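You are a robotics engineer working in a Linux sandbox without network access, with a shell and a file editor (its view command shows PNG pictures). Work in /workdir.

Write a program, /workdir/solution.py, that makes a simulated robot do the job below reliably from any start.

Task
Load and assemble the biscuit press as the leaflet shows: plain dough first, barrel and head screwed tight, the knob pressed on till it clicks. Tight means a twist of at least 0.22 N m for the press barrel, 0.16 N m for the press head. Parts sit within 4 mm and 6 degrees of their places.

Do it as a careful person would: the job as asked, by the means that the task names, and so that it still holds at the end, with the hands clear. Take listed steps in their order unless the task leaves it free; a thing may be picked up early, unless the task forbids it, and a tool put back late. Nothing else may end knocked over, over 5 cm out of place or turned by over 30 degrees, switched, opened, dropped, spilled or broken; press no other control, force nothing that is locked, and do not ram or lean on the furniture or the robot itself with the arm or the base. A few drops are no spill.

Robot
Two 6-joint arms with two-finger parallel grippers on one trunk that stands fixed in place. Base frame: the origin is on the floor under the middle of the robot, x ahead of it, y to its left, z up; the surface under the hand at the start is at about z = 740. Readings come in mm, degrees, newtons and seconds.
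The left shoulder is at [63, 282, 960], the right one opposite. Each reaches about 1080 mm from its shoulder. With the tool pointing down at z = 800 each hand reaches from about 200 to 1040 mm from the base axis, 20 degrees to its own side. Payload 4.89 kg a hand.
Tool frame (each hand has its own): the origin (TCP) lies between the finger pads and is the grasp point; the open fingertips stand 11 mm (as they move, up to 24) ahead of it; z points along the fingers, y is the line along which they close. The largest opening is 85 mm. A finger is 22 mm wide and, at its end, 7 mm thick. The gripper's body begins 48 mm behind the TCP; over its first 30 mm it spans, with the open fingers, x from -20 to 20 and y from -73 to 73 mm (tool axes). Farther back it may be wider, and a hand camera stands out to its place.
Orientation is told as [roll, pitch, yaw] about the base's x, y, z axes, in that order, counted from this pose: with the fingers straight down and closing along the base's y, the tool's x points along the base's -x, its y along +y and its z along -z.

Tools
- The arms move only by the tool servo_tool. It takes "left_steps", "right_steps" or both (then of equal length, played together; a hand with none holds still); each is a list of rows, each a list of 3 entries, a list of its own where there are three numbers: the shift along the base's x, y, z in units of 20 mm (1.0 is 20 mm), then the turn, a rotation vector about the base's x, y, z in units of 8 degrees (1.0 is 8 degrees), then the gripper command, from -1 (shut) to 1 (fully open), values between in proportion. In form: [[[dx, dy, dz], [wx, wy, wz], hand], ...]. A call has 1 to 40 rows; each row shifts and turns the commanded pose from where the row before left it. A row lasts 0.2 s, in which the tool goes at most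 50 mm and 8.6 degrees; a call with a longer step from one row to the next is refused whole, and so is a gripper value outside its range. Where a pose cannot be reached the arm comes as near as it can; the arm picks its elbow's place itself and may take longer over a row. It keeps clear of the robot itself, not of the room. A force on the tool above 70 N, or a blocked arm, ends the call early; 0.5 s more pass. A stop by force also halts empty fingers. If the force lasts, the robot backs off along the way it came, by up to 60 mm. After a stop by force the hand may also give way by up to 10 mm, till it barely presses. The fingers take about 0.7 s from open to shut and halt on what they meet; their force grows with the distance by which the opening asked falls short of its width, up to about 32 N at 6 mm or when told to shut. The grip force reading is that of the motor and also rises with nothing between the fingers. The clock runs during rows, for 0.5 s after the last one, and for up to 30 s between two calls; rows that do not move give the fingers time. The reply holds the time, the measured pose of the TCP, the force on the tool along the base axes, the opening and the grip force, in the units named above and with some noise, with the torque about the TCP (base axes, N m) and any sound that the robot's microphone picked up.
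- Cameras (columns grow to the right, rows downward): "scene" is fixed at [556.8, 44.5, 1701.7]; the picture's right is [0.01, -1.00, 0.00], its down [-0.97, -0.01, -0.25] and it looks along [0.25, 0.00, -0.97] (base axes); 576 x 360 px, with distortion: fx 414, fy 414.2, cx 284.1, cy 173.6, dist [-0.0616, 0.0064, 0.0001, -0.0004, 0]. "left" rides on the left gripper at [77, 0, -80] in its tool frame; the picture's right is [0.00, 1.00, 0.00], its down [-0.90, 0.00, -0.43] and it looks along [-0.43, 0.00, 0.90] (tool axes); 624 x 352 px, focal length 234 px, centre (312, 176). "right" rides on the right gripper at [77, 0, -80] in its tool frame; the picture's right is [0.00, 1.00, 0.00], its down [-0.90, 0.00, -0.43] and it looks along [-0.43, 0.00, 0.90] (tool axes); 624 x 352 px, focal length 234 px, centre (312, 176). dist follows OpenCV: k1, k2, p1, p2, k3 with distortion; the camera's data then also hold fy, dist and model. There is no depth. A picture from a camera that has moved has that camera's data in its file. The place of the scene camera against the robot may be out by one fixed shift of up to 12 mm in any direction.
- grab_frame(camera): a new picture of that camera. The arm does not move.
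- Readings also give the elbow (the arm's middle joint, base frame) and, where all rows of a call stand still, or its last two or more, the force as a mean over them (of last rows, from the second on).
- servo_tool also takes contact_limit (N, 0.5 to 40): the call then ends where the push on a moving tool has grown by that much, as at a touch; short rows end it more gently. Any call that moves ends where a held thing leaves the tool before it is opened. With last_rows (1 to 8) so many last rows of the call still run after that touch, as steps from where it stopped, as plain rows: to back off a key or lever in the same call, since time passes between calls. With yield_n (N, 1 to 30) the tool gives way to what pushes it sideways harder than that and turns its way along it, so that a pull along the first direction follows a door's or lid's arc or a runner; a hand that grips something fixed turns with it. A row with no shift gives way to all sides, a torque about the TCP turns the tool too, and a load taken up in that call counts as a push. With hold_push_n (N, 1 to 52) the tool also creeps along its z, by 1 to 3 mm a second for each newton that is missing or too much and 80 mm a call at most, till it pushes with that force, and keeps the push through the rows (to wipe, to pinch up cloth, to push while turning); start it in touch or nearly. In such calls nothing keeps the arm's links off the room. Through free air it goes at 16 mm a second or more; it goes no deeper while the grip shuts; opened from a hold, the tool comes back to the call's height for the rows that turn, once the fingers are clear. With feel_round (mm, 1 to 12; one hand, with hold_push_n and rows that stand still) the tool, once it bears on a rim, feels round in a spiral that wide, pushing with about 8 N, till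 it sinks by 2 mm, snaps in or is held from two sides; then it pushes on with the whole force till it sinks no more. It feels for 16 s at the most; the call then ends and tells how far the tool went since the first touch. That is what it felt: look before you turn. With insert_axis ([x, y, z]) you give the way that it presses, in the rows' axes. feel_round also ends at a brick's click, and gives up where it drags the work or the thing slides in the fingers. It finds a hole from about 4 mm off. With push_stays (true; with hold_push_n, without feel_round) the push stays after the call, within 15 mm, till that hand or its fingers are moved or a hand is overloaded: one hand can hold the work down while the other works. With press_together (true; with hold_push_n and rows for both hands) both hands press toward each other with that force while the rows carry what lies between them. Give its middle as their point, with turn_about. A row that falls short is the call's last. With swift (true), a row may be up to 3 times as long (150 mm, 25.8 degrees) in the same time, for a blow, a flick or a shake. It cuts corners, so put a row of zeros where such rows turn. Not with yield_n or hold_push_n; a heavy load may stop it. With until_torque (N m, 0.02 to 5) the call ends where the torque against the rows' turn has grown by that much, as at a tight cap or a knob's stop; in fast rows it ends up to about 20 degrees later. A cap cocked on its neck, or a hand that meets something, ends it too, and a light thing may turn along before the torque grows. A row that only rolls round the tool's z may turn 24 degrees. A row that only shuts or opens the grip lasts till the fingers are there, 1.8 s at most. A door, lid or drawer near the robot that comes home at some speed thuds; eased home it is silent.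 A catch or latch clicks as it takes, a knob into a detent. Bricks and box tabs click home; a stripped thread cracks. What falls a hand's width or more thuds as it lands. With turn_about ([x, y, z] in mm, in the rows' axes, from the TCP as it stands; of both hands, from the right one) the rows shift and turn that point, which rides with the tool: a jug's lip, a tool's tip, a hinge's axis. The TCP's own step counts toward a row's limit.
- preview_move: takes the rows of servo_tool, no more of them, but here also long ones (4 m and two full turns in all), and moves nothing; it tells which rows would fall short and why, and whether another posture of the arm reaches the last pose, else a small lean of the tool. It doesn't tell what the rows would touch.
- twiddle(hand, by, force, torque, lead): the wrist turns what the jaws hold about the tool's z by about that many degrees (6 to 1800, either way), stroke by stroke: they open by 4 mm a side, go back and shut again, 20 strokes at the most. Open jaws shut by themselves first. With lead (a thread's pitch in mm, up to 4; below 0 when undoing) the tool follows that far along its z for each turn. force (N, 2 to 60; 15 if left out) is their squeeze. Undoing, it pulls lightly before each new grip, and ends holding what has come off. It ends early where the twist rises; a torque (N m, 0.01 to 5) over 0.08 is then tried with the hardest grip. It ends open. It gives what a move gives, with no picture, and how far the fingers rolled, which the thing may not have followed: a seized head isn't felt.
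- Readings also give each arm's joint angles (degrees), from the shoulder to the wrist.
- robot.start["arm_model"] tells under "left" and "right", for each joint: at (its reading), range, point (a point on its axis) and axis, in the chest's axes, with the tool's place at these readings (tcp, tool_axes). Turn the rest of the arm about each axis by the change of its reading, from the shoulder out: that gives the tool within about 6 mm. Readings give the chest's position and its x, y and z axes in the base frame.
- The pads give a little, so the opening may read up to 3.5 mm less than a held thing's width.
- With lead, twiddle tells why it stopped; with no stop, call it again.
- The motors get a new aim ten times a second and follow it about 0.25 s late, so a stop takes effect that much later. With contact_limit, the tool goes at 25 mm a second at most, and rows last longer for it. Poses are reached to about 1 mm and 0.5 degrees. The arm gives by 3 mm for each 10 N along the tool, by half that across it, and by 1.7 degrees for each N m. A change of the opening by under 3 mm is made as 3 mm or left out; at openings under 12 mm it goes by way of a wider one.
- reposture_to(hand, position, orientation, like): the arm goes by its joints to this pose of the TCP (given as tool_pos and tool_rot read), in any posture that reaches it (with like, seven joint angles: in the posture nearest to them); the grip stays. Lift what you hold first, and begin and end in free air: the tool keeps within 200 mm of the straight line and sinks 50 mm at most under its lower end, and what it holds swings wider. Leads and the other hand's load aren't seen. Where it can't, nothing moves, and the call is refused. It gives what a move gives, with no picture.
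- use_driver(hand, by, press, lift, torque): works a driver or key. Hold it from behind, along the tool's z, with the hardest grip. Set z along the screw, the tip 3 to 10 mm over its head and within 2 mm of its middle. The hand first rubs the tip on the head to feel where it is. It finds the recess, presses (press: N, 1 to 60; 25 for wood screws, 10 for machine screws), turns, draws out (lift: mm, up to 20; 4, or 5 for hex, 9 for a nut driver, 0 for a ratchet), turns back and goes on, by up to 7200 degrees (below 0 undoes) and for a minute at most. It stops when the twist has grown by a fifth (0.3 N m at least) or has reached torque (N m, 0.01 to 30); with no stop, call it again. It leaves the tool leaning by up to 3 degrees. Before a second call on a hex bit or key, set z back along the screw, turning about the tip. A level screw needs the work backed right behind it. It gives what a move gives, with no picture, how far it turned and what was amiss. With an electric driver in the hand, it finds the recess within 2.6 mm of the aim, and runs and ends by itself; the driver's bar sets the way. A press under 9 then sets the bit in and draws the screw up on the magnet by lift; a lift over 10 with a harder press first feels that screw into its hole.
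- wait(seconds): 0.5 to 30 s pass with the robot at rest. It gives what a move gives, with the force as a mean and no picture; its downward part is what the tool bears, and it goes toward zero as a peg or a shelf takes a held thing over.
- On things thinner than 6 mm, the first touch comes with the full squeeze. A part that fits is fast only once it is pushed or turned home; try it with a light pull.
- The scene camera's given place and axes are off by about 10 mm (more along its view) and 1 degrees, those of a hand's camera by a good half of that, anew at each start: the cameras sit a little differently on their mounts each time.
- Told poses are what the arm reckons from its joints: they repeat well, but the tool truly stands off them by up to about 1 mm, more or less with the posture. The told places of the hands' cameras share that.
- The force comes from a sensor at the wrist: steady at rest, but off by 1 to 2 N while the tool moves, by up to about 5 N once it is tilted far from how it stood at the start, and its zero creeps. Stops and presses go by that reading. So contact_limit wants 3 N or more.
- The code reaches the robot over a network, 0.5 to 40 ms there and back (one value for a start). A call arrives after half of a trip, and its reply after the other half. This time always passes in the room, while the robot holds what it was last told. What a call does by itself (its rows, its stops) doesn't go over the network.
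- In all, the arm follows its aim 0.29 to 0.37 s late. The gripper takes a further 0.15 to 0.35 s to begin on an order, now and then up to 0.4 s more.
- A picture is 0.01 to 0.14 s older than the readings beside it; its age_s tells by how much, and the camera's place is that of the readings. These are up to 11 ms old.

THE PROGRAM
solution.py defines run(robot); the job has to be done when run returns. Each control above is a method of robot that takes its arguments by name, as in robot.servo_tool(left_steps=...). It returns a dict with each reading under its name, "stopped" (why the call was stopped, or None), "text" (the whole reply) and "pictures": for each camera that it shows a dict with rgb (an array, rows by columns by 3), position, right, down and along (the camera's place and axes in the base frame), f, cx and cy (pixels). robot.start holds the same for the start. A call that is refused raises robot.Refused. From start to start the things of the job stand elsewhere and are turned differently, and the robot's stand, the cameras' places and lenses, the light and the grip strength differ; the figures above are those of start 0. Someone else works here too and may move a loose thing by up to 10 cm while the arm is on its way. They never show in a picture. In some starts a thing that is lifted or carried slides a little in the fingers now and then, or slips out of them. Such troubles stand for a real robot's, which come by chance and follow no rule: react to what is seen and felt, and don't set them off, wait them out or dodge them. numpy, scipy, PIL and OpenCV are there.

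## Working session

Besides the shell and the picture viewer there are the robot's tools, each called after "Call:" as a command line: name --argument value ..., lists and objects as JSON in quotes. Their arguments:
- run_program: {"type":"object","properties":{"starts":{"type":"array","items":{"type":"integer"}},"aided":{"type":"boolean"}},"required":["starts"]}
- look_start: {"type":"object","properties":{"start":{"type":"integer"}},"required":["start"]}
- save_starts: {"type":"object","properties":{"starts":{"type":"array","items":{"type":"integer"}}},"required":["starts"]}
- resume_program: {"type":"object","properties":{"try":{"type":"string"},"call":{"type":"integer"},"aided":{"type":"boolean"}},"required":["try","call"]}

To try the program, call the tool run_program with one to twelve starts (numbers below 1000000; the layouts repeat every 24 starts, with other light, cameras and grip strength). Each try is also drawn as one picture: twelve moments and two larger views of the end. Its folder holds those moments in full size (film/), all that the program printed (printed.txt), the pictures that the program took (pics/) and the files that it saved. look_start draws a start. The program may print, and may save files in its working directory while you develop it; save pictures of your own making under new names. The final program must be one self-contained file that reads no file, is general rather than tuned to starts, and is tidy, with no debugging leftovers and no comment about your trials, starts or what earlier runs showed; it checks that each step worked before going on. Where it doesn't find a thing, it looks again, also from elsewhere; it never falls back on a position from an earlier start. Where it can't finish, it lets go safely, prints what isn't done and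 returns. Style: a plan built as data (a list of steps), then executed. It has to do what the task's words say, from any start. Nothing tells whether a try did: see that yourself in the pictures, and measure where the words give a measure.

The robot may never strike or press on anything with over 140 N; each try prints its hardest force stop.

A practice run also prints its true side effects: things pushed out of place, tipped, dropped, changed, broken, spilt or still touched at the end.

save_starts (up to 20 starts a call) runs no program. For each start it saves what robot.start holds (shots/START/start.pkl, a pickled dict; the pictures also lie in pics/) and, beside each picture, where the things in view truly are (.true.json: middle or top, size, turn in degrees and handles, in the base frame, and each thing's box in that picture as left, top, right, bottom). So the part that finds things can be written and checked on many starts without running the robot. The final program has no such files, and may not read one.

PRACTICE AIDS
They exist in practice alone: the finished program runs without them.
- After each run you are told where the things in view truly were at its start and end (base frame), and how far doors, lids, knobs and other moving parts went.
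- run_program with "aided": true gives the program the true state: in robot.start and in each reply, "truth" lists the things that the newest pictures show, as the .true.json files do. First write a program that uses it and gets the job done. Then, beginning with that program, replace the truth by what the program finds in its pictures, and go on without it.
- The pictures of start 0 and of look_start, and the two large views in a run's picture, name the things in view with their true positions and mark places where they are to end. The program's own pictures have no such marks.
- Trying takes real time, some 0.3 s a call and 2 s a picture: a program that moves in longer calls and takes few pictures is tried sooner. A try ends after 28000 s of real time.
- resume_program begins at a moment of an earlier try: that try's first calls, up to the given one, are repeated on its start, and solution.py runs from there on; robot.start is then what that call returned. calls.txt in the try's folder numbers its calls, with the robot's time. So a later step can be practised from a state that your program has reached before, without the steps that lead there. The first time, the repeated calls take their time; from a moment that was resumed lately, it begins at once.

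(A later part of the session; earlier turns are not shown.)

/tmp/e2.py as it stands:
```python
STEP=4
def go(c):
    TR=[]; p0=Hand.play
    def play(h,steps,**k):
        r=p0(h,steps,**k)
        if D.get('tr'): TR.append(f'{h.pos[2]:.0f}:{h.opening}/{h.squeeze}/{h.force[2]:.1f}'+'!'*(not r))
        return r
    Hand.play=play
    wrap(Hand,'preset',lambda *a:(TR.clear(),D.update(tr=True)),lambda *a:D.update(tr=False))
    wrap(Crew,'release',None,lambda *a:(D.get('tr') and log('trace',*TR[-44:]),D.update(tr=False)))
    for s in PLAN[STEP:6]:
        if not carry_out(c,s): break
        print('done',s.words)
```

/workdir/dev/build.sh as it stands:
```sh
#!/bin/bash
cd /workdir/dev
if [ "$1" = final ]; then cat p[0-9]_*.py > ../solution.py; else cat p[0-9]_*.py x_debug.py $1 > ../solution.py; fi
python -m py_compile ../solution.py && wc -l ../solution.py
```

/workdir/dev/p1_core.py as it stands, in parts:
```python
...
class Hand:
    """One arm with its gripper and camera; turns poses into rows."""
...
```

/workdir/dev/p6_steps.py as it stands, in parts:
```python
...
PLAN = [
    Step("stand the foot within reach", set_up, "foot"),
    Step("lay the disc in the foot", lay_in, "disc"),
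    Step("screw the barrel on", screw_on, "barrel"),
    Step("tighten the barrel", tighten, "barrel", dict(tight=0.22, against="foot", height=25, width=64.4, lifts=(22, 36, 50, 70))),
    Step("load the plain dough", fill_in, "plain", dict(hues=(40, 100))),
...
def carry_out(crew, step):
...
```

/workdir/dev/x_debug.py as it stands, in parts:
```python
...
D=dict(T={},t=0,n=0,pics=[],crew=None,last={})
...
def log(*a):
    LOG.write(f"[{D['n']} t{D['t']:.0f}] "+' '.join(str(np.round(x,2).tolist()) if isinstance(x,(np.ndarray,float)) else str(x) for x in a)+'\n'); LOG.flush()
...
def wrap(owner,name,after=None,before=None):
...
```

```bash
cd /workdir && cat dev/lg.sh && cat dev/x_debug.py && wc -l runs/064_start14/log.txt && head -c 5000 runs/064_start14/log.txt
```

```text
#!/bin/bash
# lg.sh RUN from to : filtered log between call numbers
awk -v a=${2:-0} -v b=${3:-99999} '{n=substr($1,2)+0} n>=a && n<=b' /workdir/runs/$1/log.txt | grep -v "${4:-contact_limit\|hold_push\| {\} }" | cut -c1-${W:-210}


# ================================================================== DEBUG HARNESS (not in the final file)
import pickle, time, traceback
NAMES={'foot':'biscuit press foot','disc':'star disc','plain':'plain dough log','cocoa':'cocoa dough log','piston':'press piston','rod':'press rod','barrel':'press barrel','head':'press head','knob':'press knob','holder':'beech holder'}
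D=dict(T={},t=0,n=0,pics=[],crew=None,last={})
LOG=open('log.txt','w')
def log(*a):
    LOG.write(f"[{D['n']} t{D['t']:.0f}] "+' '.join(str(np.round(x,2).tolist()) if isinstance(x,(np.ndarray,float)) else str(x) for x in a)+'\n'); LOG.flush()
class Spy:
    def __init__(s,r): s.r=r; s.start=r.start; s.Refused=r.Refused; s.see(r.start)
    def see(s,rep):
        t=rep.get('truth') or []
        if isinstance(t,dict): t=t.get('things',t)
        D['last']={o['name']:o for o in t}
        for o in t:
            old=D['T'].get(o['name']); c=D['crew']
            held=[NAMES[h.hold.thing.name] for h in c.hands if h.hold] if c else []
            if old and o['name'] not in held and norm(np.subtract(old['centre'],o['centre']))>4 and 'door' not in o['name']: log('  truth moved',o['name'],old['centre'],o['centre'],o.get('tilt'))
            D['T'][o['name']]=o
    def servo_tool(s,**k):
        rep=s.r.servo_tool(**k); D['n']+=1; D['t']=rep['time_s']; side='left' if 'left_steps' in k else 'right'
        ex=[l for l in rep['text'].splitlines() if l.startswith('heard')]
        rows=k[side+'_steps']; opts={a:b for a,b in k.items() if 'steps' not in a}
        if rep.get('stopped') or ex or opts or D.get('verbose'): log('   ',side[0],len(rows),np.sum([r[0] for r in rows],0)*20,opts,rep[side+'_tool_pos'],'F',rep[side+'_contact_force'],'T',rep[side+'_torque'][2],'w',rep[side+'_gripper_width'],rep[side+'_grasp_force'],(rep.get('stopped') or '')[8:75],ex)
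        return rep
    def grab_frame(s,**k):
        rep=s.r.grab_frame(**k); D['n']+=1; s.see(rep); return rep
def err(t):
    o=D['T'].get(NAMES[t.name])
    return '?' if not o else f"err {np.round(t.middle-o['centre'],1).tolist()} tilt {t.tilt:.1f}/{o['tilt']}"
def wrap(owner,name,after=None,before=None):
    f=owner[name] if isinstance(owner,dict) else getattr(owner,name)
    def g(*a,**k):
        b=before(*a,**k) if before else None
        r=f(*a,**k)
        if after: after(r,b,*a,**k)
        return r
    if isinstance(owner,dict): owner[name]=g
    else: setattr(owner,name,g)
def keep(p,b,hand):
    c=D['crew']; p.k=len(D['pics'])
    D['pics'].append(dict(n=D['n'],side=hand.side,rgb=cv2.imencode('.png',np.ascontiguousarray(p.rgb))[1],f=p.focal,cx=p.centre[0]+.5,cy=p.centre[1]+.5,axes=p.told_axes,pos=hand.pos,opening=hand.opening,lens_axes=hand.lens_axes,fix=hand.lens_fix,truth=dict(D['T']),
      things={k:(t.pos.copy(),t.rot.copy()) for k,t in c.scene.things.items()} if c.scene else {},board=(c.scene.board.pos,c.scene.board.rot) if c.scene else None,white=dict(c.scene.white) if c.scene else None,fitted=list(c.fitted),site=c.site,tops=dict(c.scene.tops) if c.scene else None,hold=hand.hold and (hand.hold.thing.name,hand.hold.thing.pos.copy(),hand.hold.thing.rot.copy())))
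wrap(Hand,'look',keep)
wrap(Crew,'__init__',lambda r,b,c,robot:D.update(crew=c))
def searched(r,b,sc,name,pics,least):
    t=sc.things.get(name); o=D['T'].get(NAMES[name])
    if len(pics)>4 and t and o and norm((t.middle-o['centre'])[:2])<2.5 and abs(t.tilt-o['tilt'])<5: return
    log('search',name,[p.k for p in pics][:1],len(pics),'MISSING' if t is None else f'{np.round(t.middle).tolist()} {err(t)} m={sc.match(t,pics):.2f}',f'{time.process_time()-b:.1f}s')
wrap(Scene,'search',searched,lambda *a:time.process_time())
wrap(Crew,'pick',lambda r,b,c,h:log('picked w',h.hand.opening,'in hand',h.thing.pos,h.thing.axis),lambda c,h:log('pick',h.thing.name,h.hand.side,h.pos,'yaw',round(yaw_and_tilt(h.rot)[0]),'slant',round(norm(yaw_and_tilt(h.rot)[1])),'lean',h.lean,'open',h.opening,'cost',h.cost))
def sol(r,b,c,hand,p):
    r=hand.hold.thing; h=b; o=D['last'].get(NAMES[h.name]); w=h.carried(p.tool_pos,p.tool_rot)
    log('  load',h.name,'pic',p.k,'seen-exp',r.middle-h.middle,swing(h.axis,r.axis),'true-exp',None if not o else (o['centre']-w.middle)@p.tool_rot,o and o['tilt'],'col',round(c.scene.colour_share(w,p),2),'sq',hand.squeeze)
wrap(Crew,'follow_load',sol,lambda c,h,p:h.hold.thing.copy())
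wrap(globals(),'run_down',lambda r,b,h:log('run down from',b,r,h.pos[2]),lambda h:h.load.pos[2]-D['crew'].seat(h.hold.thing.name)[2])
wrap(Crew,'set_down',lambda r,b,c,h,*a,**k:log('set down',b,c.scene.things[b].pos,c.scene.things[b].tilt),lambda c,h,*a,**k:h.hold.thing.name)
G=globals()
wrap(G,'sight_press',lambda r,b,c,p:log('  press pic',p.k,p.hand.side[0],c.scene.things['foot'].pos[:2],'shift',(c.scene.things['foot'].pos-b)[:2],err(c.scene.things['foot'])),lambda c,p:c.scene.things['foot'].pos.copy())
wrap(G,'touch_top',lambda r,b,c,h,n,*a:log('touch',n,float(r)))
wrap(G,'steadying_pose',lambda r,b,*a,**k:log('steady',r[0].side,r[1],round(azimuth(r[2][:,2])),round(angle_between(r[2][:,2],-UP)),r[0].kin.solve(r[1],r[2])[0].round()))
wrap(G,'twist',lambda *a:D.update(verbose=False),lambda *a:D.update(verbose=True))
wrap(G,'carry_out',lambda r,b,c,s:(log('== end',s.words,r,f'cpu {time.process_time()-b:.0f}s',*[h.lens_fix for h in c.hands if s.part=='foot']),D.update(verbose=False)),lambda c,s:(D.update(verbose=s.part=='knob' and False),time.process_time())[1])
wrap(G,'free_hands',None,lambda c:log('!! TROUBLE',traceback.format_exc().strip().splitlines()[-1] if 'Trouble:' in traceback.format_exc()[-200:] else traceback.format_exc()[-900:]))
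wrap(Scene,'gone',lambda r,b,sc,t,ps:r and log('gone?',t.name,[p.k for p in ps]))
def tint(r,b,sc,p,pts,c):
    rgb=p.sample(p.rgb,p.project(pts)).mean(0)/sc.white[p.hand.side]; t=-np.diff(rgb)/rgb.sum(); log('tint pic',p.k,c,r,rgb,float(norm(t)),round(azimuth(t)))
wrap(Scene,'tinted',tint)
wrap(Hand,'slip_over',lambda r,b,h,*a:log('cradle',h.asked,h.opening,h.squeeze))
wrap(Hand,'preset',lambda r,b,h,*a:log('preset',h.asked,h.opening))
wrap(Crew,'survey',None,lambda c:log('survey'))
_run=run
def run(robot):
    if 'arm_model' in robot.start: pickle.dump({**robot.start,'pictures':{k:{**p,'rgb':None} for k,p in robot.start['pictures'].items()}},open('start.pkl','wb'))
    try: _run(Spy(robot))
    except Exception: log(traceback.format_exc()); print(traceback.format_exc()[-600:])
    finally: pickle.dump(D['pics'],open('pics.pkl','wb'))
68 runs/064_start14/log.txt
[315 t468] search plain [0] 2 [686.0, 238.0, 769.0] err [-0.3, 0.1, 0.5] tilt 0.0/0 m=1.11 0.4s
[315 t468] pick plain left [685.71, 238.06, 792.56] yaw 0 slant 0 lean 0.0 open 56.6 cost 1.03
[332 t488] preset 35.55 35.1
[359 t519] preset 35.75 35.5
[389 t556] preset 36.0 35.5
[417 t588] preset 36.7 36.6
[434 t608] !! TROUBLE <run_path>.Trouble: the fingers do not slide over the dough
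[438 t613] survey
[490 t705] search plain [13] 2 [686.0, 242.0, 769.0] err [-0.3, 0.7, 0.5] tilt 0.0/0 m=1.13 0.4s
[490 t705] pick plain left [685.69, 241.66, 792.56] yaw 0 slant 0 lean 0.0 open 56.6 cost 1.02
[507 t726] preset 35.55 35.1
[537 t763] preset 35.55 35.1
[574 t806] preset 36.0 35.5
[600 t835] preset 36.7 36.6
[627 t865] !! TROUBLE <run_path>.Trouble: the fingers do not slide over the dough
[631 t870] survey
[637 t875]   truth moved plain dough log [686.0, 241.0, 769.0] [686.0, 232.0, 769.0] 0
[683 t966] search plain [26] 2 [686.0, 232.0, 769.0] err [0.3, 0.3, 0.5] tilt 0.0/0 m=1.12 0.4s
[683 t966] pick plain left [686.28, 232.31, 792.56] yaw 0 slant 0 lean 0.0 open 56.6 cost 1.02
[700 t986] preset 35.55 35.1
[722 t1012] preset 35.75 35.5
[759 t1054] preset 36.0 35.5
[786 t1085] preset 36.7 36.6
[810 t1111] !! TROUBLE <run_path>.Trouble: the fingers do not slide over the dough
[814 t1116] survey
[820 t1122]   truth moved plain dough log [686.0, 232.0, 769.0] [687.0, 245.0, 769.0] 0
[866 t1212] search plain [39] 2 [686.0, 246.0, 770.0] err [-0.6, 0.6, 0.5] tilt 0.0/0 m=1.12 0.4s
[866 t1212] pick plain left [686.38, 245.62, 792.56] yaw 0 slant 0 lean 0.0 open 56.6 cost 1.02
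[907 t1262] preset 35.15 34.8
[937 t1300] preset 35.55 35.1
[967 t1335] preset 36.0 35.5
[1028 t1408] preset 36.1 35.9
[1045 t1428] !! TROUBLE <run_path>.Trouble: the fingers do not slide over the dough
[1049 t1433] survey
[1101 t1523] search plain [52] 2 [686.0, 245.0, 769.0] err [-0.6, -0.1, 0.5] tilt 0.0/0 m=1.07 0.4s
[1101 t1523] pick plain left [686.35, 244.92, 792.56] yaw 0 slant 0 lean 0.0 open 56.6 cost 1.01
[1118 t1544] preset 35.55 35.1
[1146 t1575] preset 35.75 35.5
[1174 t1606] preset 36.2 35.9
[1227 t1671] preset 36.1 35.9
[1245 t1693] !! TROUBLE <run_path>.Trouble: the fingers do not slide over the dough
[1249 t1698] survey
[1255 t1703]   truth moved plain dough log [687.0, 245.0, 769.0] [688.0, 253.0, 769.0] 0
[1302 t1788] search plain [65] 2 [687.0, 254.0, 769.0] err [-0.9, 0.6, 0.5] tilt 0.0/0 m=1.17 0.3s
[1302 t1788] pick plain left [687.06, 253.6, 792.56] yaw 0 slant 0 lean 0.0 open 56.6 cost 0.99
[1319 t1810] preset 35.55 35.1
[1347 t1841] preset 35.75 35.5
[1376 t1873] preset 36.2 35.9
[1397 t1899] preset 36.7 36.3
[1414 t1919] !! TROUBLE <run_path>.Trouble: the fingers do not slide over the dough
[1418 t1924] survey
[1424 t1930]   truth moved plain dough log [688.0, 253.0, 769.0] [688.0, 258.0, 769.0] 0
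[1470 t2018] search plain [78] 2 [687.0, 258.0, 770.0] err [-0.8, 0.2, 0.5] tilt 0.0/0 m=1.20 0.4s
[1470 t2018] pick plain left [687.24, 258.21, 792.57] yaw 0 slant 0 lean 0.0 open 56.6 cost 1.02
[1487 t2040] preset 35.55 35.1
[1511 t2068] preset 35.75 35.5
[1531 t2092] preset 36.2 35.9
[1568 t2134] preset 36.5 36.3
[1594 t2163] !! TROUBLE <run_path>.Trouble: the fingers do not slide over the dough
[1598 t2168] survey
[1651 t2261] search plain [91] 2 [687.0, 258.0, 770.0] err [-0.6, 0.7, 0.5] tilt 0.0/0 m=1.21 0.4s
[1651 t2261] pick plain left [687.41, 257.69, 792.57] yaw 0 slant 0 lean 0.0 open 56.6 cost 1.02
[1668 t2284] preset 35.55 35.1
[1698 t2317] preset 35.75 35.5
[1719 t2342] preset 36.2 35.9
[1772 t2407] preset 36.1 35.9
[1798 t2436] !! TROUBLE <run_path>.Trouble: the fingers do not slide over the dough
[1802 t2441] == end load the plain dough False cpu 156s
```

```bash
cd /workdir && cat > /tmp/e1.py <<'E'
def go(c):
    TR=[]; p0=Hand.play
    def play(h,steps,**k):
        r=p0(h,steps,**k)
        if D.get('tr'): TR.append(f'{h.pos[2]:.0f}:{h.opening}/{h.squeeze}/{h.force[1]:.1f},{h.force[2]:.1f}'+'!'*(not r))
        return r
    Hand.play=play
    def dump(*a):
        if D.get('tr'): log('trace',*TR[-44:])
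        D.update(tr=False); TR.clear()
    wrap(Hand,'preset',lambda *a:D.update(tr=True),dump)
    wrap(Crew,'release',None,dump)
    def stop(c):
        dump(); raise SystemError('stop')
    wrap(globals(),'free_hands',None,stop)
    for s in PLAN[STEP:6]:
        if not carry_out(c,s): break
        print('done',s.words)
E
(echo STEP=4; cat /tmp/e1.py) > /tmp/e2.py && python dev/res.py 063_start14 307 4 /tmp/e2.py; W=260 dev/lg.sh 063_start14 307 400 zzz | head -40
```

```text
2011 ../solution.py
[307 t456] == end tighten the barrel True cpu 0s
[315 t468] search plain [47] 2 [685.0, 238.0, 770.0] err [-0.6, 0.4, 0.5] tilt 0.0/0 m=1.12 0.3s
[315 t468] pick plain left [685.43, 238.36, 792.56] yaw 0 slant 0 lean 0.0 open 56.6 cost 1.01
[323 t477] preset 36.0 35.9
[333 t490]     l 36 [0.24, 0.46, -35.83] {'contact_limit': 3} [685.3, 238.4, 807.9] F [0.3, -0.4, 0.9] T 0.03 w 35.9 0.0 in row 23 (left hand): the force on the tool changed by as much as  []
[335 t492]     l 16 [0.11, 0.2, -15.73] {'contact_limit': 3} [685.3, 238.2, 807.2] F [0.1, -0.5, 0.9] T 0.02 w 35.9 0.1 in row 4 (left hand): the force on the tool changed by as much as w []
[337 t495]     l 15 [0.1, 0.19, -14.83] {'contact_limit': 3} [685.4, 238.2, 807.2] F [0.1, -0.5, 1.1] T 0.03 w 35.9 0.6 in row 3 (left hand): the force on the tool changed by as much as w []
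[343 t502] preset 36.0 35.9
[345 t508]     l 36 [-0.06, 0.16, -35.53] {'contact_limit': 3} [685.3, 238.8, 808.7] F [-0.8, -0.1, 1.0] T 0.03 w 36.3 0.7 in row 22 (left hand): the force on the tool changed by as much as  []
[347 t510]     l 17 [-0.03, 0.07, -16.53] {'contact_limit': 3} [685.4, 238.4, 807.9] F [-1.1, -0.4, 0.9] T 0.04 w 36.3 0.0 in row 4 (left hand): the force on the tool changed by as much as w []
[349 t513]     l 16 [-0.03, 0.07, -15.53] {'contact_limit': 3} [685.4, 238.5, 806.5] F [0.1, -0.4, 0.6] T 0.02 w 36.3 0.4 in row 5 (left hand): the force on the tool changed by as much as w []
[351 t515]     l 15 [-0.02, 0.06, -14.23] {'contact_limit': 3} [685.5, 238.4, 806.3] F [0.0, -0.7, 0.9] T 0.03 w 36.3 0.1 in row 4 (left hand): the force on the tool changed by as much as w []
[384 t555] preset 36.6 37.4
[394 t570]     l 36 [-0.06, -0.74, -35.93] {'contact_limit': 3} [686.0, 238.4, 798.3] F [0.2, 0.1, 1.5] T 0.04 w 34.8 1.9 in row 33 (left hand): the force on the tool changed by as much as  []
[396 t574]     l 6 [-0.01, -0.12, -5.63] {'contact_limit': 3} [685.7, 238.5, 793.4] F [-0.3, -1.0, 2.9] T 0.05 w 30.7 8.2  []
[396 t574] cradle 36.6 30.7 8.2
[397 t574]     l 1 [0.0, 0.0, 0.0] {} [685.6, 238.6, 792.2] F [0.1, -0.4, 1.1] T 0.03 w 37.4 0.1 in row 1 (left hand): the held thing left the tool; the commanded p []
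dev/base.py = exploration lib (cat it + run() into solution.py); dev/mont.py montage -> v.png. shots/0..23 saved starts.
board top z=752, table 740. fingertip offset tip(w) in base.py verified. foot loose (2.5N), may be moved freely (no side effect).
foot: 92 dia,27 high, collar dia 64 z+16..27, seat z+16. disc on pedestal (z792-794), grip edges w=45, release w/ tips on rim -> drops in.
barrel 49x100 symmetric; thread starts with bottom at 778, seats at 770, pitch 2.5 (~3.05 turns). running torque .03; foot slips at T=0.0113*(push+3).
pads slip at ~26N axial (grip reading 44). twiddle slow (11 s/120deg). hold_push leaves commanded pose deeper.
layout oddities: knob on side/upside down off board (4,9,12,20,22), piston tilted on edge(16,19), cocoa lying/tilted(16,20); barrel lying in 10 of 24.
rim-pressing tighten FAILS. Two-hand works (run 012): L holds barrel from top yaw -80, lifts 50; R = rv([75,0,0])@down(-90), grips collar (contact 13 ahead of TCP at collar top-2); torque up to .9 no strip; 2deg=.25Nm.
rows that ONLY roll may be 24deg. 
```

Call:
resume_program --try "063_start14" --call 307 --aided true

```text
start 14: the program ran to its end; ended at 630 s after 145 calls; force stops 0; side effects: none; picture: runs/065_start14/film.png
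truly, at the start (base frame, mm): biscuit press foot middle [843.0, 39.0, 765.0], turned 40.0 degrees; star disc middle [840.0, 270.0, 793.0], turned -89.0 degrees; plain dough log middle [686.0, 238.0, 769.0], turned 89.0 degrees; cocoa dough log middle [670.0, -147.0, 769.0], turned 65.0 degrees; press piston middle [896.0, -193.0, 765.0], turned 92.0 degrees; press rod middle [841.0, 201.0, 813.0], turned -89.0 degrees; press barrel middle [762.0, 149.0, 802.0], turned -89.0 degrees; press head middle [670.0, 78.0, 765.0], turned 168.0 degrees; press knob middle [865.0, -121.0, 764.0], turned -118.0 degrees
truly, at the end (base frame, mm): biscuit press foot middle [767.0, 3.0, 765.0], turned 20.0 degrees; plain dough log middle [687.0, 245.0, 769.0], turned 91.0 degrees; cocoa dough log middle [670.0, -148.0, 769.0], turned 65.0 degrees; press piston middle [896.0, -193.0, 765.0], turned 92.0 degrees; press rod middle [841.0, 200.0, 813.0], turned -89.0 degrees; press barrel middle [767.0, 3.0, 820.0], turned 35.0 degrees; press head middle [671.0, 78.0, 765.0], turned 168.0 degrees; press knob middle [865.0, -121.0, 764.0], turned -118.0 degrees; beech holder middle [841.0, 240.0, 772.0], turned -89.0 degrees; green prep board middle [804.0, 80.0, 746.0], turned -89.0 degrees
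load the plain dough: the fingers do not slide over the dough
ack (most recent call last):
  File "solution.py", line 1990, in run
    try: go(resumed(robot))
         ~~^^^^^^^^^^^^^^^^
  File "solution.py", line 2010, in go
    if not carry_out(c,s): break
           ~~~~~~~~~^^^^^
  File "solution.py", line 1932, in g
    r=f(*a,**k)
  File "solution.py", line 1881, in carry_out
    free_hands(crew)
    ~~~~~~~~~~^^^^^^
  File "solution.py", line 1931, in g
    b=before(*a,**k) if before else None
      ~~~~~~^^^^^^^^
  File "solution.py", line 2007, in stop
    dump(); raise SystemError('stop')
            ^^^^^^^^^^^^^^^^^^^^^^^^^
SystemError: stop
```

```bash
cd /workdir && cat runs/065_start14/log.txt | cut -c1-1200
```

```text
[315 t468] search plain [0] 2 [686.0, 238.0, 769.0] err [-0.3, 0.0, 0.5] tilt 0.0/0 m=1.12 0.4s
[315 t468] pick plain left [685.71, 238.04, 792.56] yaw 0 slant 0 lean 0.0 open 56.6 cost 1.03
[332 t488] preset 35.55 35.1
[358 t518] trace 829:35.1/0.1/-0.3,0.6 829:35.1/0.0/-0.2,0.3 829:35.1/0.0/0.0,0.3 829:35.1/0.1/0.2,0.3 829:35.1/0.0/-0.1,0.5 828:35.1/0.1/-0.6,0.0 829:35.1/0.0/0.0,0.4 829:35.1/0.1/-0.1,0.5 829:35.1/0.0/0.0,0.5 829:35.1/0.1/-0.1,0.2 827:35.1/0.0/-0.1,0.6 824:35.1/0.1/-0.4,0.5 823:35.1/0.1/0.4,1.2 821:35.1/0.1/0.3,0.2 819:35.1/0.1/-0.3,-0.1 816:35.1/0.1/0.1,0.4 815:35.1/0.1/0.3,0.5 812:35.1/0.1/0.2,0.2 810:35.1/0.1/0.0,0.7 809:35.1/0.0/-0.3,1.7 807:35.1/0.3/-0.1,2.1 806:35.1/0.0/0.0,2.7 804:35.1/0.4/-0.3,3.5 803:35.5/0.8/-0.5,5.1 803:48.5/0.1/-0.2,0.7 826:48.5/0.1/0.5,0.1
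[370 t533] preset 35.55 35.1
[386 t552] trace 828:35.1/0.0/0.0,-0.4 828:35.1/0.0/0.1,-0.5 827:35.1/0.0/0.4,-0.5 825:35.1/0.1/0.2,0.3 823:35.1/0.0/-0.3,0.2 821:35.1/0.0/0.0,0.4 819:35.1/0.1/-0.1,0.5 817:35.1/0.1/0.4,0.3 815:35.1/0.1/0.2,0.2 813:35.1/0.1/0.2,0.0 811:35.1/0.0/-0.4,-0.2 809:35.1/0.4/0.1,0.3 807:35.5/0.5/1.0,2.4 805:35.5/0.5/0.5,3.1 804:48.5/0.0/0.0,0.3 829:48.5/0.1/0.2,0.5
[407 t578] preset 35.8 35.5
[432 t605] trace 829:35.5/0.1/0.0,0.5 829:35.5/0.0/-0.1,0.2 829:35.5/0.1/0.2,0.6 829:35.5/0.1/0.0,0.6 828:35.5/0.1/0.4,1.1 829:35.5/0.1/0.1,0.9 829:35.5/0.0/-0.5,0.6 829:35.5/0.0/0.4,0.5 829:35.5/0.0/0.7,0.6 829:35.5/0.1/0.5,0.5 827:35.5/0.0/0.1,0.4 824:35.5/0.0/0.0,1.0 823:35.5/0.0/-0.2,1.0 821:35.5/0.0/0.1,0.8 819:35.5/0.1/-0.3,0.6 817:35.5/0.1/-0.3,0.1 815:35.5/0.0/0.0,0.2 812:35.5/0.1/-0.3,0.3 811:35.5/0.0/-0.7,0.1 809:35.5/0.1/-0.4,0.4 807:35.5/0.1/-0.5,1.7 805:35.5/0.0/-0.4,2.6 804:35.5/0.2/0.0,4.3 803:48.8/0.2/-0.3,2.5 828:48.8/0.1/0.7,-0.3
[435 t609] preset 36.7 36.6
[452 t630] trace 829:36.6/0.1/0.5,-0.9 829:36.6/0.0/0.4,-0.8 827:36.6/0.2/0.7,-0.4 825:36.6/0.1/0.9,0.4 822:36.6/0.1/1.2,0.4 821:36.6/0.0/-0.2,0.4 819:36.6/0.1/0.3,0.4 817:36.6/0.0/0.4,0.7 815:36.6/0.0/0.0,0.1 813:36.6/0.1/0.1,0.3 811:36.6/0.1/0.0,0.6 809:36.6/0.2/0.5,1.4 807:36.6/0.5/0.4,1.7 805:36.6/0.4/0.4,2.4 804:36.6/0.1/0.3,4.4 805:48.8/0.0/-0.7,2.4 827:48.8/0.1/0.0,-0.3
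[452 t630] Traceback (most recent call last):
  File "solution.py", line 1877, in carry_out
    step.action(crew, step.part, **step.details)
    ~~~~~~~~~~~^^^^^^^^^^^^^^^^^^^^^^^^^^^^^^^^^
  File "solution.py", line 1647, in fill_in
    hand = crew.fetch(name, 85)
  File "solution.py", line 1423, in fetch
    self.pick(hold)
    ~~~~~~~~~^^^^^^
  File "solution.py", line 1932, in g
    r=f(*a,**k)
  File "solution.py", line 1298, in pick
    hand.slip_over(pos, hold.width)
    ~~~~~~~~~~~~~~^^^^^^^^^^^^^^^^^
  File "solution.py", line 1932, in g
    r=f(*a,**k)
  File "solution.py", line 263, in slip_over
    raise Trouble("the fingers do not slide over the dough")
<run_path>.Trouble: the fingers do not slide over the dough

During handling of the above exception, another exception occurred:

Traceback (most recent call last):
  File "solution.py", line 1990, in run
    try: go(resumed(robot))
         ~~^^^^^^^^^^^^^^^^
  File "solution.py", line 2010, in go
    if not carry_out(c,s): break
           ~~~~~~~~~^^^^^
  File "solution.py", line 1932, in g
    r=f(*a,**k)
  File "solution.py", line 1881, in carry_out
    free_hands(crew)
    ~~~~~~~~~~^^^^^^
  File "solution.py", line 1931, in g
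    b=before(*a,**k) if before else None
      ~~~~~~^^^^^^^^
  File "solution.py", line 2007, in stop
    dump(); raise SystemError('stop')
            ^^^^^^^^^^^^^^^^^^^^^^^^^
SystemError: stop
```

```bash
cd /workdir && for r in 060_start12 061_start12 062_start19; do echo == $r; grep -v "search\|pick \|press pic" runs/$r/log.txt | cut -c1-420 | head -24; done
```

```text
== 060_start12
[417 t617]   truth moved plain dough log [970.0, 71.0, 769.0] [970.0, 71.0, 799.0] 0
[499 t723]   truth moved plain dough log [973.0, 72.0, 799.0] [973.0, 72.0, 769.0] 0
== 061_start12
[409 t604]     l 3 [0.0, 0.0, -3.0] {} [965.2, 72.1, 792.3] F [0.1, 0.4, 1.2] T 0.02 w 34.8 2.4 in row 2 (left hand): the held thing left the tool; the commanded p []
[413 t608]   truth moved plain dough log [970.0, 71.0, 769.0] [970.0, 71.0, 800.0] 0
[441 t638]     l 3 [0.0, 0.0, -3.0] {} [965.2, 72.0, 795.2] F [-0.8, 0.6, 2.6] T 0.02 w 35.1 2.6 in row 3 (left hand): the held thing left the tool; the commanded p []
[534 t742]   truth moved plain dough log [974.0, 74.0, 798.0] [974.0, 74.0, 766.0] 0
== 062_start19
[248 t410]     l 20 [0.0, 0.0, 0.0] {'until_torque': 0.25} [756.3, 2.3, 883.6] F [0.8, 0.7, -4.6] T 0.01 w 48.7 29.1 in row 5 (left hand): the torque grew by the amount asked; the comm []
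[254 t418]     l 20 [0.0, 0.0, 0.0] {'until_torque': 0.28} [756.9, 2.7, 882.9] F [1.4, 0.5, -0.5] T -0.13 w 48.7 28.3 in row 4 (left hand): the torque grew by the amount asked; the comm []
[260 t433]     l 20 [0.0, 0.0, 0.0] {'until_torque': 0.31} [757.4, 2.8, 883.2] F [1.0, 0.6, -0.4] T -0.09 w 48.0 27.1 in row 20 (left hand): the torque grew by the amount asked; the com []
[266 t442]     l 20 [0.0, 0.0, 0.0] {'until_torque': 0.34} [758.0, 3.1, 884.1] F [0.9, 0.7, 0.1] T -0.09 w 48.7 28.3 in row 4 (left hand): the torque grew by the amount asked; the comm []
[272 t450]     l 10 [0.0, 0.0, 0.0] {'until_torque': 0.31} [758.9, 3.5, 883.5] F [2.0, 0.2, 0.2] T -0.09 w 48.5 28.4 in row 3 (left hand): the torque grew by the amount asked; the comm []
[278 t458]     l 10 [0.0, 0.0, 0.0] {'until_torque': 0.34} [759.3, 3.6, 882.8] F [1.4, 0.1, 0.2] T -0.17 w 48.5 28.9 in row 3 (left hand): the torque grew by the amount asked; the comm []
[284 t466]     l 10 [0.0, 0.0, 0.0] {'until_torque': 0.38} [760.0, 3.8, 882.7] F [1.5, -0.1, 0.0] T -0.27 w 48.0 28.3 in row 4 (left hand): the torque grew by the amount asked; the comm []
```

```bash
cd /workdir && for r in runs/063_*; do echo == $r; grep -h "preset\|cradle\|TROUBLE.*\(plain\|cocoa\|dough\)" $r/log.txt | sed 's/\[[0-9]* t[0-9]*\] //; s/<run_path>.Trouble: //' | tr '\n' ';' | cut -c1-700; echo; done
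```

```text
== runs/063_start104
preset 36.0 36.5;cradle 36.0 36.9 1.6;preset 36.0 36.5;preset 36.0 36.5;preset 36.6 36.5;cradle 36.6 36.9 1.0;

== runs/063_start11
preset 36.0 36.4;preset 36.0 36.4;preset 36.6 36.4;preset 37.1 37.4;cradle 37.1 37.4 1.4;preset 36.0 36.4;preset 36.0 36.4;preset 36.6 36.4;cradle 36.6 36.8 1.0;

== runs/063_start12
preset 36.0 36.5;cradle 36.0 36.5 1.2;preset 36.0 36.5;cradle 36.0 36.9 1.5;

== runs/063_start13
preset 36.0 36.4;cradle 36.0 36.4 0.7;preset 36.0 36.4;cradle 36.0 36.8 0.7;

== runs/063_start14
preset 36.0 35.9;preset 36.0 35.9;preset 36.6 37.4;cradle 36.6 30.7 8.2;!! TROUBLE the plain is not between the fingers;preset 36.0 35.9;cradle 36.0 36.3 0.6;!! TROUBLE the plain is not between the fingers;preset 36.0 35.9;cradle 36.0 36.3 0.4;!! TROUBLE the plain is not between the fingers;preset 36.0 35.9;cradle 36.0 36.3 0.8;preset 36.0 36.3;cradle 36.0 31.8 12.1;

== runs/063_start16
preset 36.0 36.5;cradle 36.0 36.7 1.7;preset 36.0 36.5;cradle 36.0 36.7 0.7;!! TROUBLE the cocoa is not between the fingers;preset 36.0 36.5;preset 36.0 36.5;preset 36.6 36.5;preset 37.1 37.7;cradle 37.1 37.7 0.6;!! TROUBLE the cocoa is not between the fingers;preset 36.0 36.5;preset 36.0 36.5;preset 36.6 36.5;preset 37.1 37.2;cradle 37.1 37.7 0.6;!! TROUBLE the cocoa is not between the fingers;preset 36.0 36.5;preset 36.0 36.5;preset 36.6 36.5;cradle 36.6 36.7 1.4;

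== runs/063_start17
preset 36.0 36.0;preset 36.0 36.0;preset 36.6 37.2;cradle 36.6 37.6 1.1;!! TROUBLE the plain is not between the fingers;preset 36.0 36.0;cradle 36.0 36.9 0.3;preset 36.0 36.4;preset 36.0 36.4;preset 36.6 36.9;cradle 36.6 37.2 1.0;!! TROUBLE the cocoa is not between the fingers;preset 36.0 36.4;cradle 36.0 36.9 1.1;

== runs/063_start18
preset 36.0 36.3;preset 36.0 36.3;cradle 36.0 36.3 0.5;preset 36.0 36.3;preset 36.0 36.3;preset 36.6 36.3;preset 37.1 37.6;cradle 37.1 37.6 0.9;!! TROUBLE the cocoa is not between the fingers;preset 36.0 36.3;preset 36.0 36.3;cradle 36.0 36.8 1.8;

== runs/063_start2
preset 36.0 36.5;preset 36.0 36.5;cradle 36.0 36.9 1.1;preset 36.0 36.5;preset 36.0 36.5;preset 36.6 36.5;preset 37.1 37.6;!! TROUBLE the fingers do not slide over the dough;preset 36.0 36.5;cradle 36.0 36.9 1.1;

== runs/063_start20
preset 36.0 35.9;preset 36.0 36.3;cradle 36.0 36.8 1.1;preset 36.0 36.3;cradle 36.0 36.8 0.6;preset 36.0 36.3;cradle 36.0 36.8 1.1;

== runs/063_start21
preset 36.0 36.4;cradle 36.0 36.7 0.9;preset 36.0 36.4;cradle 36.0 36.7 1.5;

== runs/063_start23
```

```bash
cd /workdir && for r in 058_start12 059_start12 060_start12 061_start12; do echo == $r; ls runs/$r; head -c 2500 runs/$r/printed.txt; done
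```

```text
== 058_start12
calls.txt
film
film.png
log.txt
pics
pics.pkl
printed.txt
solution.py
start.pkl
[965.7  72.2 792.4] 57.2
43.3>43.1/0.1(590.2) 40.0>40.1/0.1(1.6) 36.7>37.2/0.0(3.3) 37.2/0.0 37.2/0.1 37.2/0.0 37.2/0.1 37.2/0.1 37.2/0.1 37.2/0.1 37.2/0.1 37.2/0.0 37.2/0.1 [-0.8  0.3  0.4]
42.5>43.1/0.0(1.3) 39.2>39.1/0.2(1.6) 35.9>36.5/0.3(1.5) 36.5/0.8 36.5/0.7 36.5/0.4 36.5/0.6 36.5/0.5 36.5/0.8 36.5/0.2 36.5/0.6 36.5/1.1 36.5/0.6 [-0.7  0.4  0.2]
41.7>42.4/0.0(1.1) 38.4>38.4/0.0(1.6) 35.1>35.5/0.1(1.6) 35.5/0.6 35.5/0.9 35.5/0.6 35.5/0.3 35.5/0.8 35.5/0.5 35.5/0.7 35.5/0.4 35.5/1.1 35.5/0.7 [-0.5  0.4  0.3]
== 059_start12
calls.txt
film
film.png
log.txt
pics
pics.pkl
printed.txt
solution.py
start.pkl
0 38.5 [38.4] 0.64 1.2 [-0.8  0.5  0. ]
0 37.5 [37.6] 0.66 1.0 [-1.   0.6  0.2]
0 36.7 [36.9] 0.73 1.3 [-1.2  0.5  0.4]
0 35.9 [35.9] 1.12 1.8 [-1.1  0.3  0.4]
-3 38.5 [38.8] 0.08 0.2 [-0.3  0.4  0.2]
-3 37.5 [35.9] 1.18 1.6 [-0.6  0.5  0.7]
-3 36.7 [37.2] 0.74 1.3 [-0.5  0.4  0.6]
-3 35.9 [36.5] 0.98 1.7 [-0.2  0.5  0.5]
-6 38.5 [38.4] 0.65 1.1 [-0.5  0.5  0.3]
-6 37.5 [37.6] 0.51 1.3 [-0.5  0.5  0.6]
-6 36.7 [36.9, 37.2] 0.75 1.0 [-0.8  0.8  0.8]
-6 35.9 [35.5] 1.69 2.2 [-0.8  0.8  1.3]
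3 38.5 [38.4] 0.08 0.2 [-0.7  0.5 -0.4]
3 37.5 [37.6] 0.6 0.9 [-0.7  0.6  0. ]
3 36.7 [36.9] 0.82 1.5 [-0.6  0.6  0.1]
3 35.9 [35.9] 0.81 1.7 [-0.5  0.3  0.3]
== 060_start12
calls.txt
film
film.png
log.txt
pics
pics.pkl
printed.txt
solution.py
start.pkl
36.5 0 35.9 40:35.9/0.0/0.5 38:35.9/0.0/0.6 36:35.9/0.0/0.5 34:35.9/0.0/0.5 32:36.5/0.1/1.1 30:36.5/1.0/0.9 29:36.5/0.2/0.9 27:36.5/0.6/0.9 25:36.5/0.7/1.1 23:36.5/1.3/1.1 20:36.5/0.2/1.1 19:36.5/0.7/1.1
  lifted 36.5 1.0 [-0.4  0.  -0.6] [970.0, 71.0, 799.0]
35.5 0 35.1 40:35.1/0.1/0.0 38:35.1/0.1/0.2 36:35.1/0.1/0.1 34:35.5/0.0/0.6 32:35.5/0.2/1.0 30:35.5/0.2/0.6 28:35.5/0.8/0.6 26:35.5/0.9/1.1 24:35.5/1.2/1.0 22:35.5/0.9/1.0 20:35.9/1.2/1.2 18:35.9/0.8/1.0
  lifted 35.9 1.1 [-0.4  0.  -0.4] [971.0, 71.0, 799.0]
34.5 0 34.8 40:34.8/0.3/0.2 38:34.8/0.1/0.5 36:34.8/0.1/0.4 34:34.8/0.1/1.1 33:35.1/0.8/2.9 30:35.1/0.9/1.3 28:35.1/1.3/1.6 27:35.1/1.0/1.6 25:35.1/1.4/1.7 23:35.1/1.6/1.6 21:35.1/1.4/2.3 19:35.1/1.5/2.4
  lifted 35.1 1.7 [-0.1  0.2 -0.5] [972.0, 71.0, 798.0]
35.5 1.5 35.9 40:35.9/0.1/-0.2 38:35.9/0.1/0.3 36:35.9/0.0/0.6 34:35.9/0.3/1.1 32:35.9/0.7/0.8 30:36.5/0.5/0.9 28:36.5/1.1/0.7 27:36.5/0.1/1.1 25:36.5/1.5/1.0 23:36.5/0.8/1.5 21:36.5/1.6/1.6 18:35.9/1.3/1.3
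  lifted 35.9 0.5 [ 0.1 -0.1 -0.9] [973.0, 72.0, 799.0]
== 061_start12
calls.txt
film
film.png
log.txt
pics
pics.pkl
printed.txt
solution.py
start.pkl
34.5 0 34.0 35:34.4/0.4/0.8 33:34.8/1.3/2.7 31:35.1/2.2/3.9 29:35.5/2.7/5.6 28:35.5/4.1/8.4 23:35.1/4.8/4.6 18:34.8/2.4/1.3
  lifted {34.8} 1.9 [-0.3  0.5 -0.4] [970.0, 71.0, 800.0]
34.5 0 34.8 35:34.8/0.1/0.2 33:35.1/1.3/2.5 31:35.5/1.4/3.6 29:35.5/1.6/5.0 25:35.5/3.7/4.4 21:35.1/2.6/2.6 18:35.1/1.7/1.5 15:35.1/1.5/2.2 12:35.1/2.5/1.8
  lifted {35.1} 1.5 [ 0.3 -0.1 -0.7] [971.0, 69.0, 799.0]
33.5 0 33.2 35:33.2/0.0/1.3 33:34.0/1.6/2.6 31:34.4/2.7/4.1 29:34.8/4.2/6.3 23:34.0/2.6/3.0 20:34.0/2.2/2.9 17:34.0/2.3/2.7
  lifted {34.0} 2.2 [-0.3 -0.2  0.1] [973.0, 72.0, 799.0]
34.5 2.5 34.8 35:34.8/0.4/1.0 32:35.5/2.6/2.8 29:35.1/0.9/1.4 26:35.1/1.5/1.3 23:35.1/1.5/0.9 20:35.1/1.6/1.5 18:35.1/1.3/1.6
  lifted {35.1} 1.3 [-0.5  0.1 -0.8] [974.0, 74.0, 798.0]
32.5 0 31.9 35:32.5/0.8/0.9 33:32.5/0.2/2.5 31:32.5/1.2/4.3 29:32.5/0.6/6.4 27:32.5/1.0/7.7 25:32.5/0.8/9.2 23:32.9/1.6/10.4
  lifted {31.9} 0.1 [ 0.  -0.5 -0.1] [974.0, 74.0, 766.0]
36 0 36.5 35:36.5/0.1/0.6 32:36.5/0.0/0.4 29:36.5/0.3/0.8 27:36.5/0.7/2.8 25:36.5/0.7/4.2 24:36.5/0.2/6.2 22:36.9/1.1/9.0
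  lifted {36.5} 0.1 [-0.5  0.1 -0.2] [974.0, 72.0, 766.0]
```

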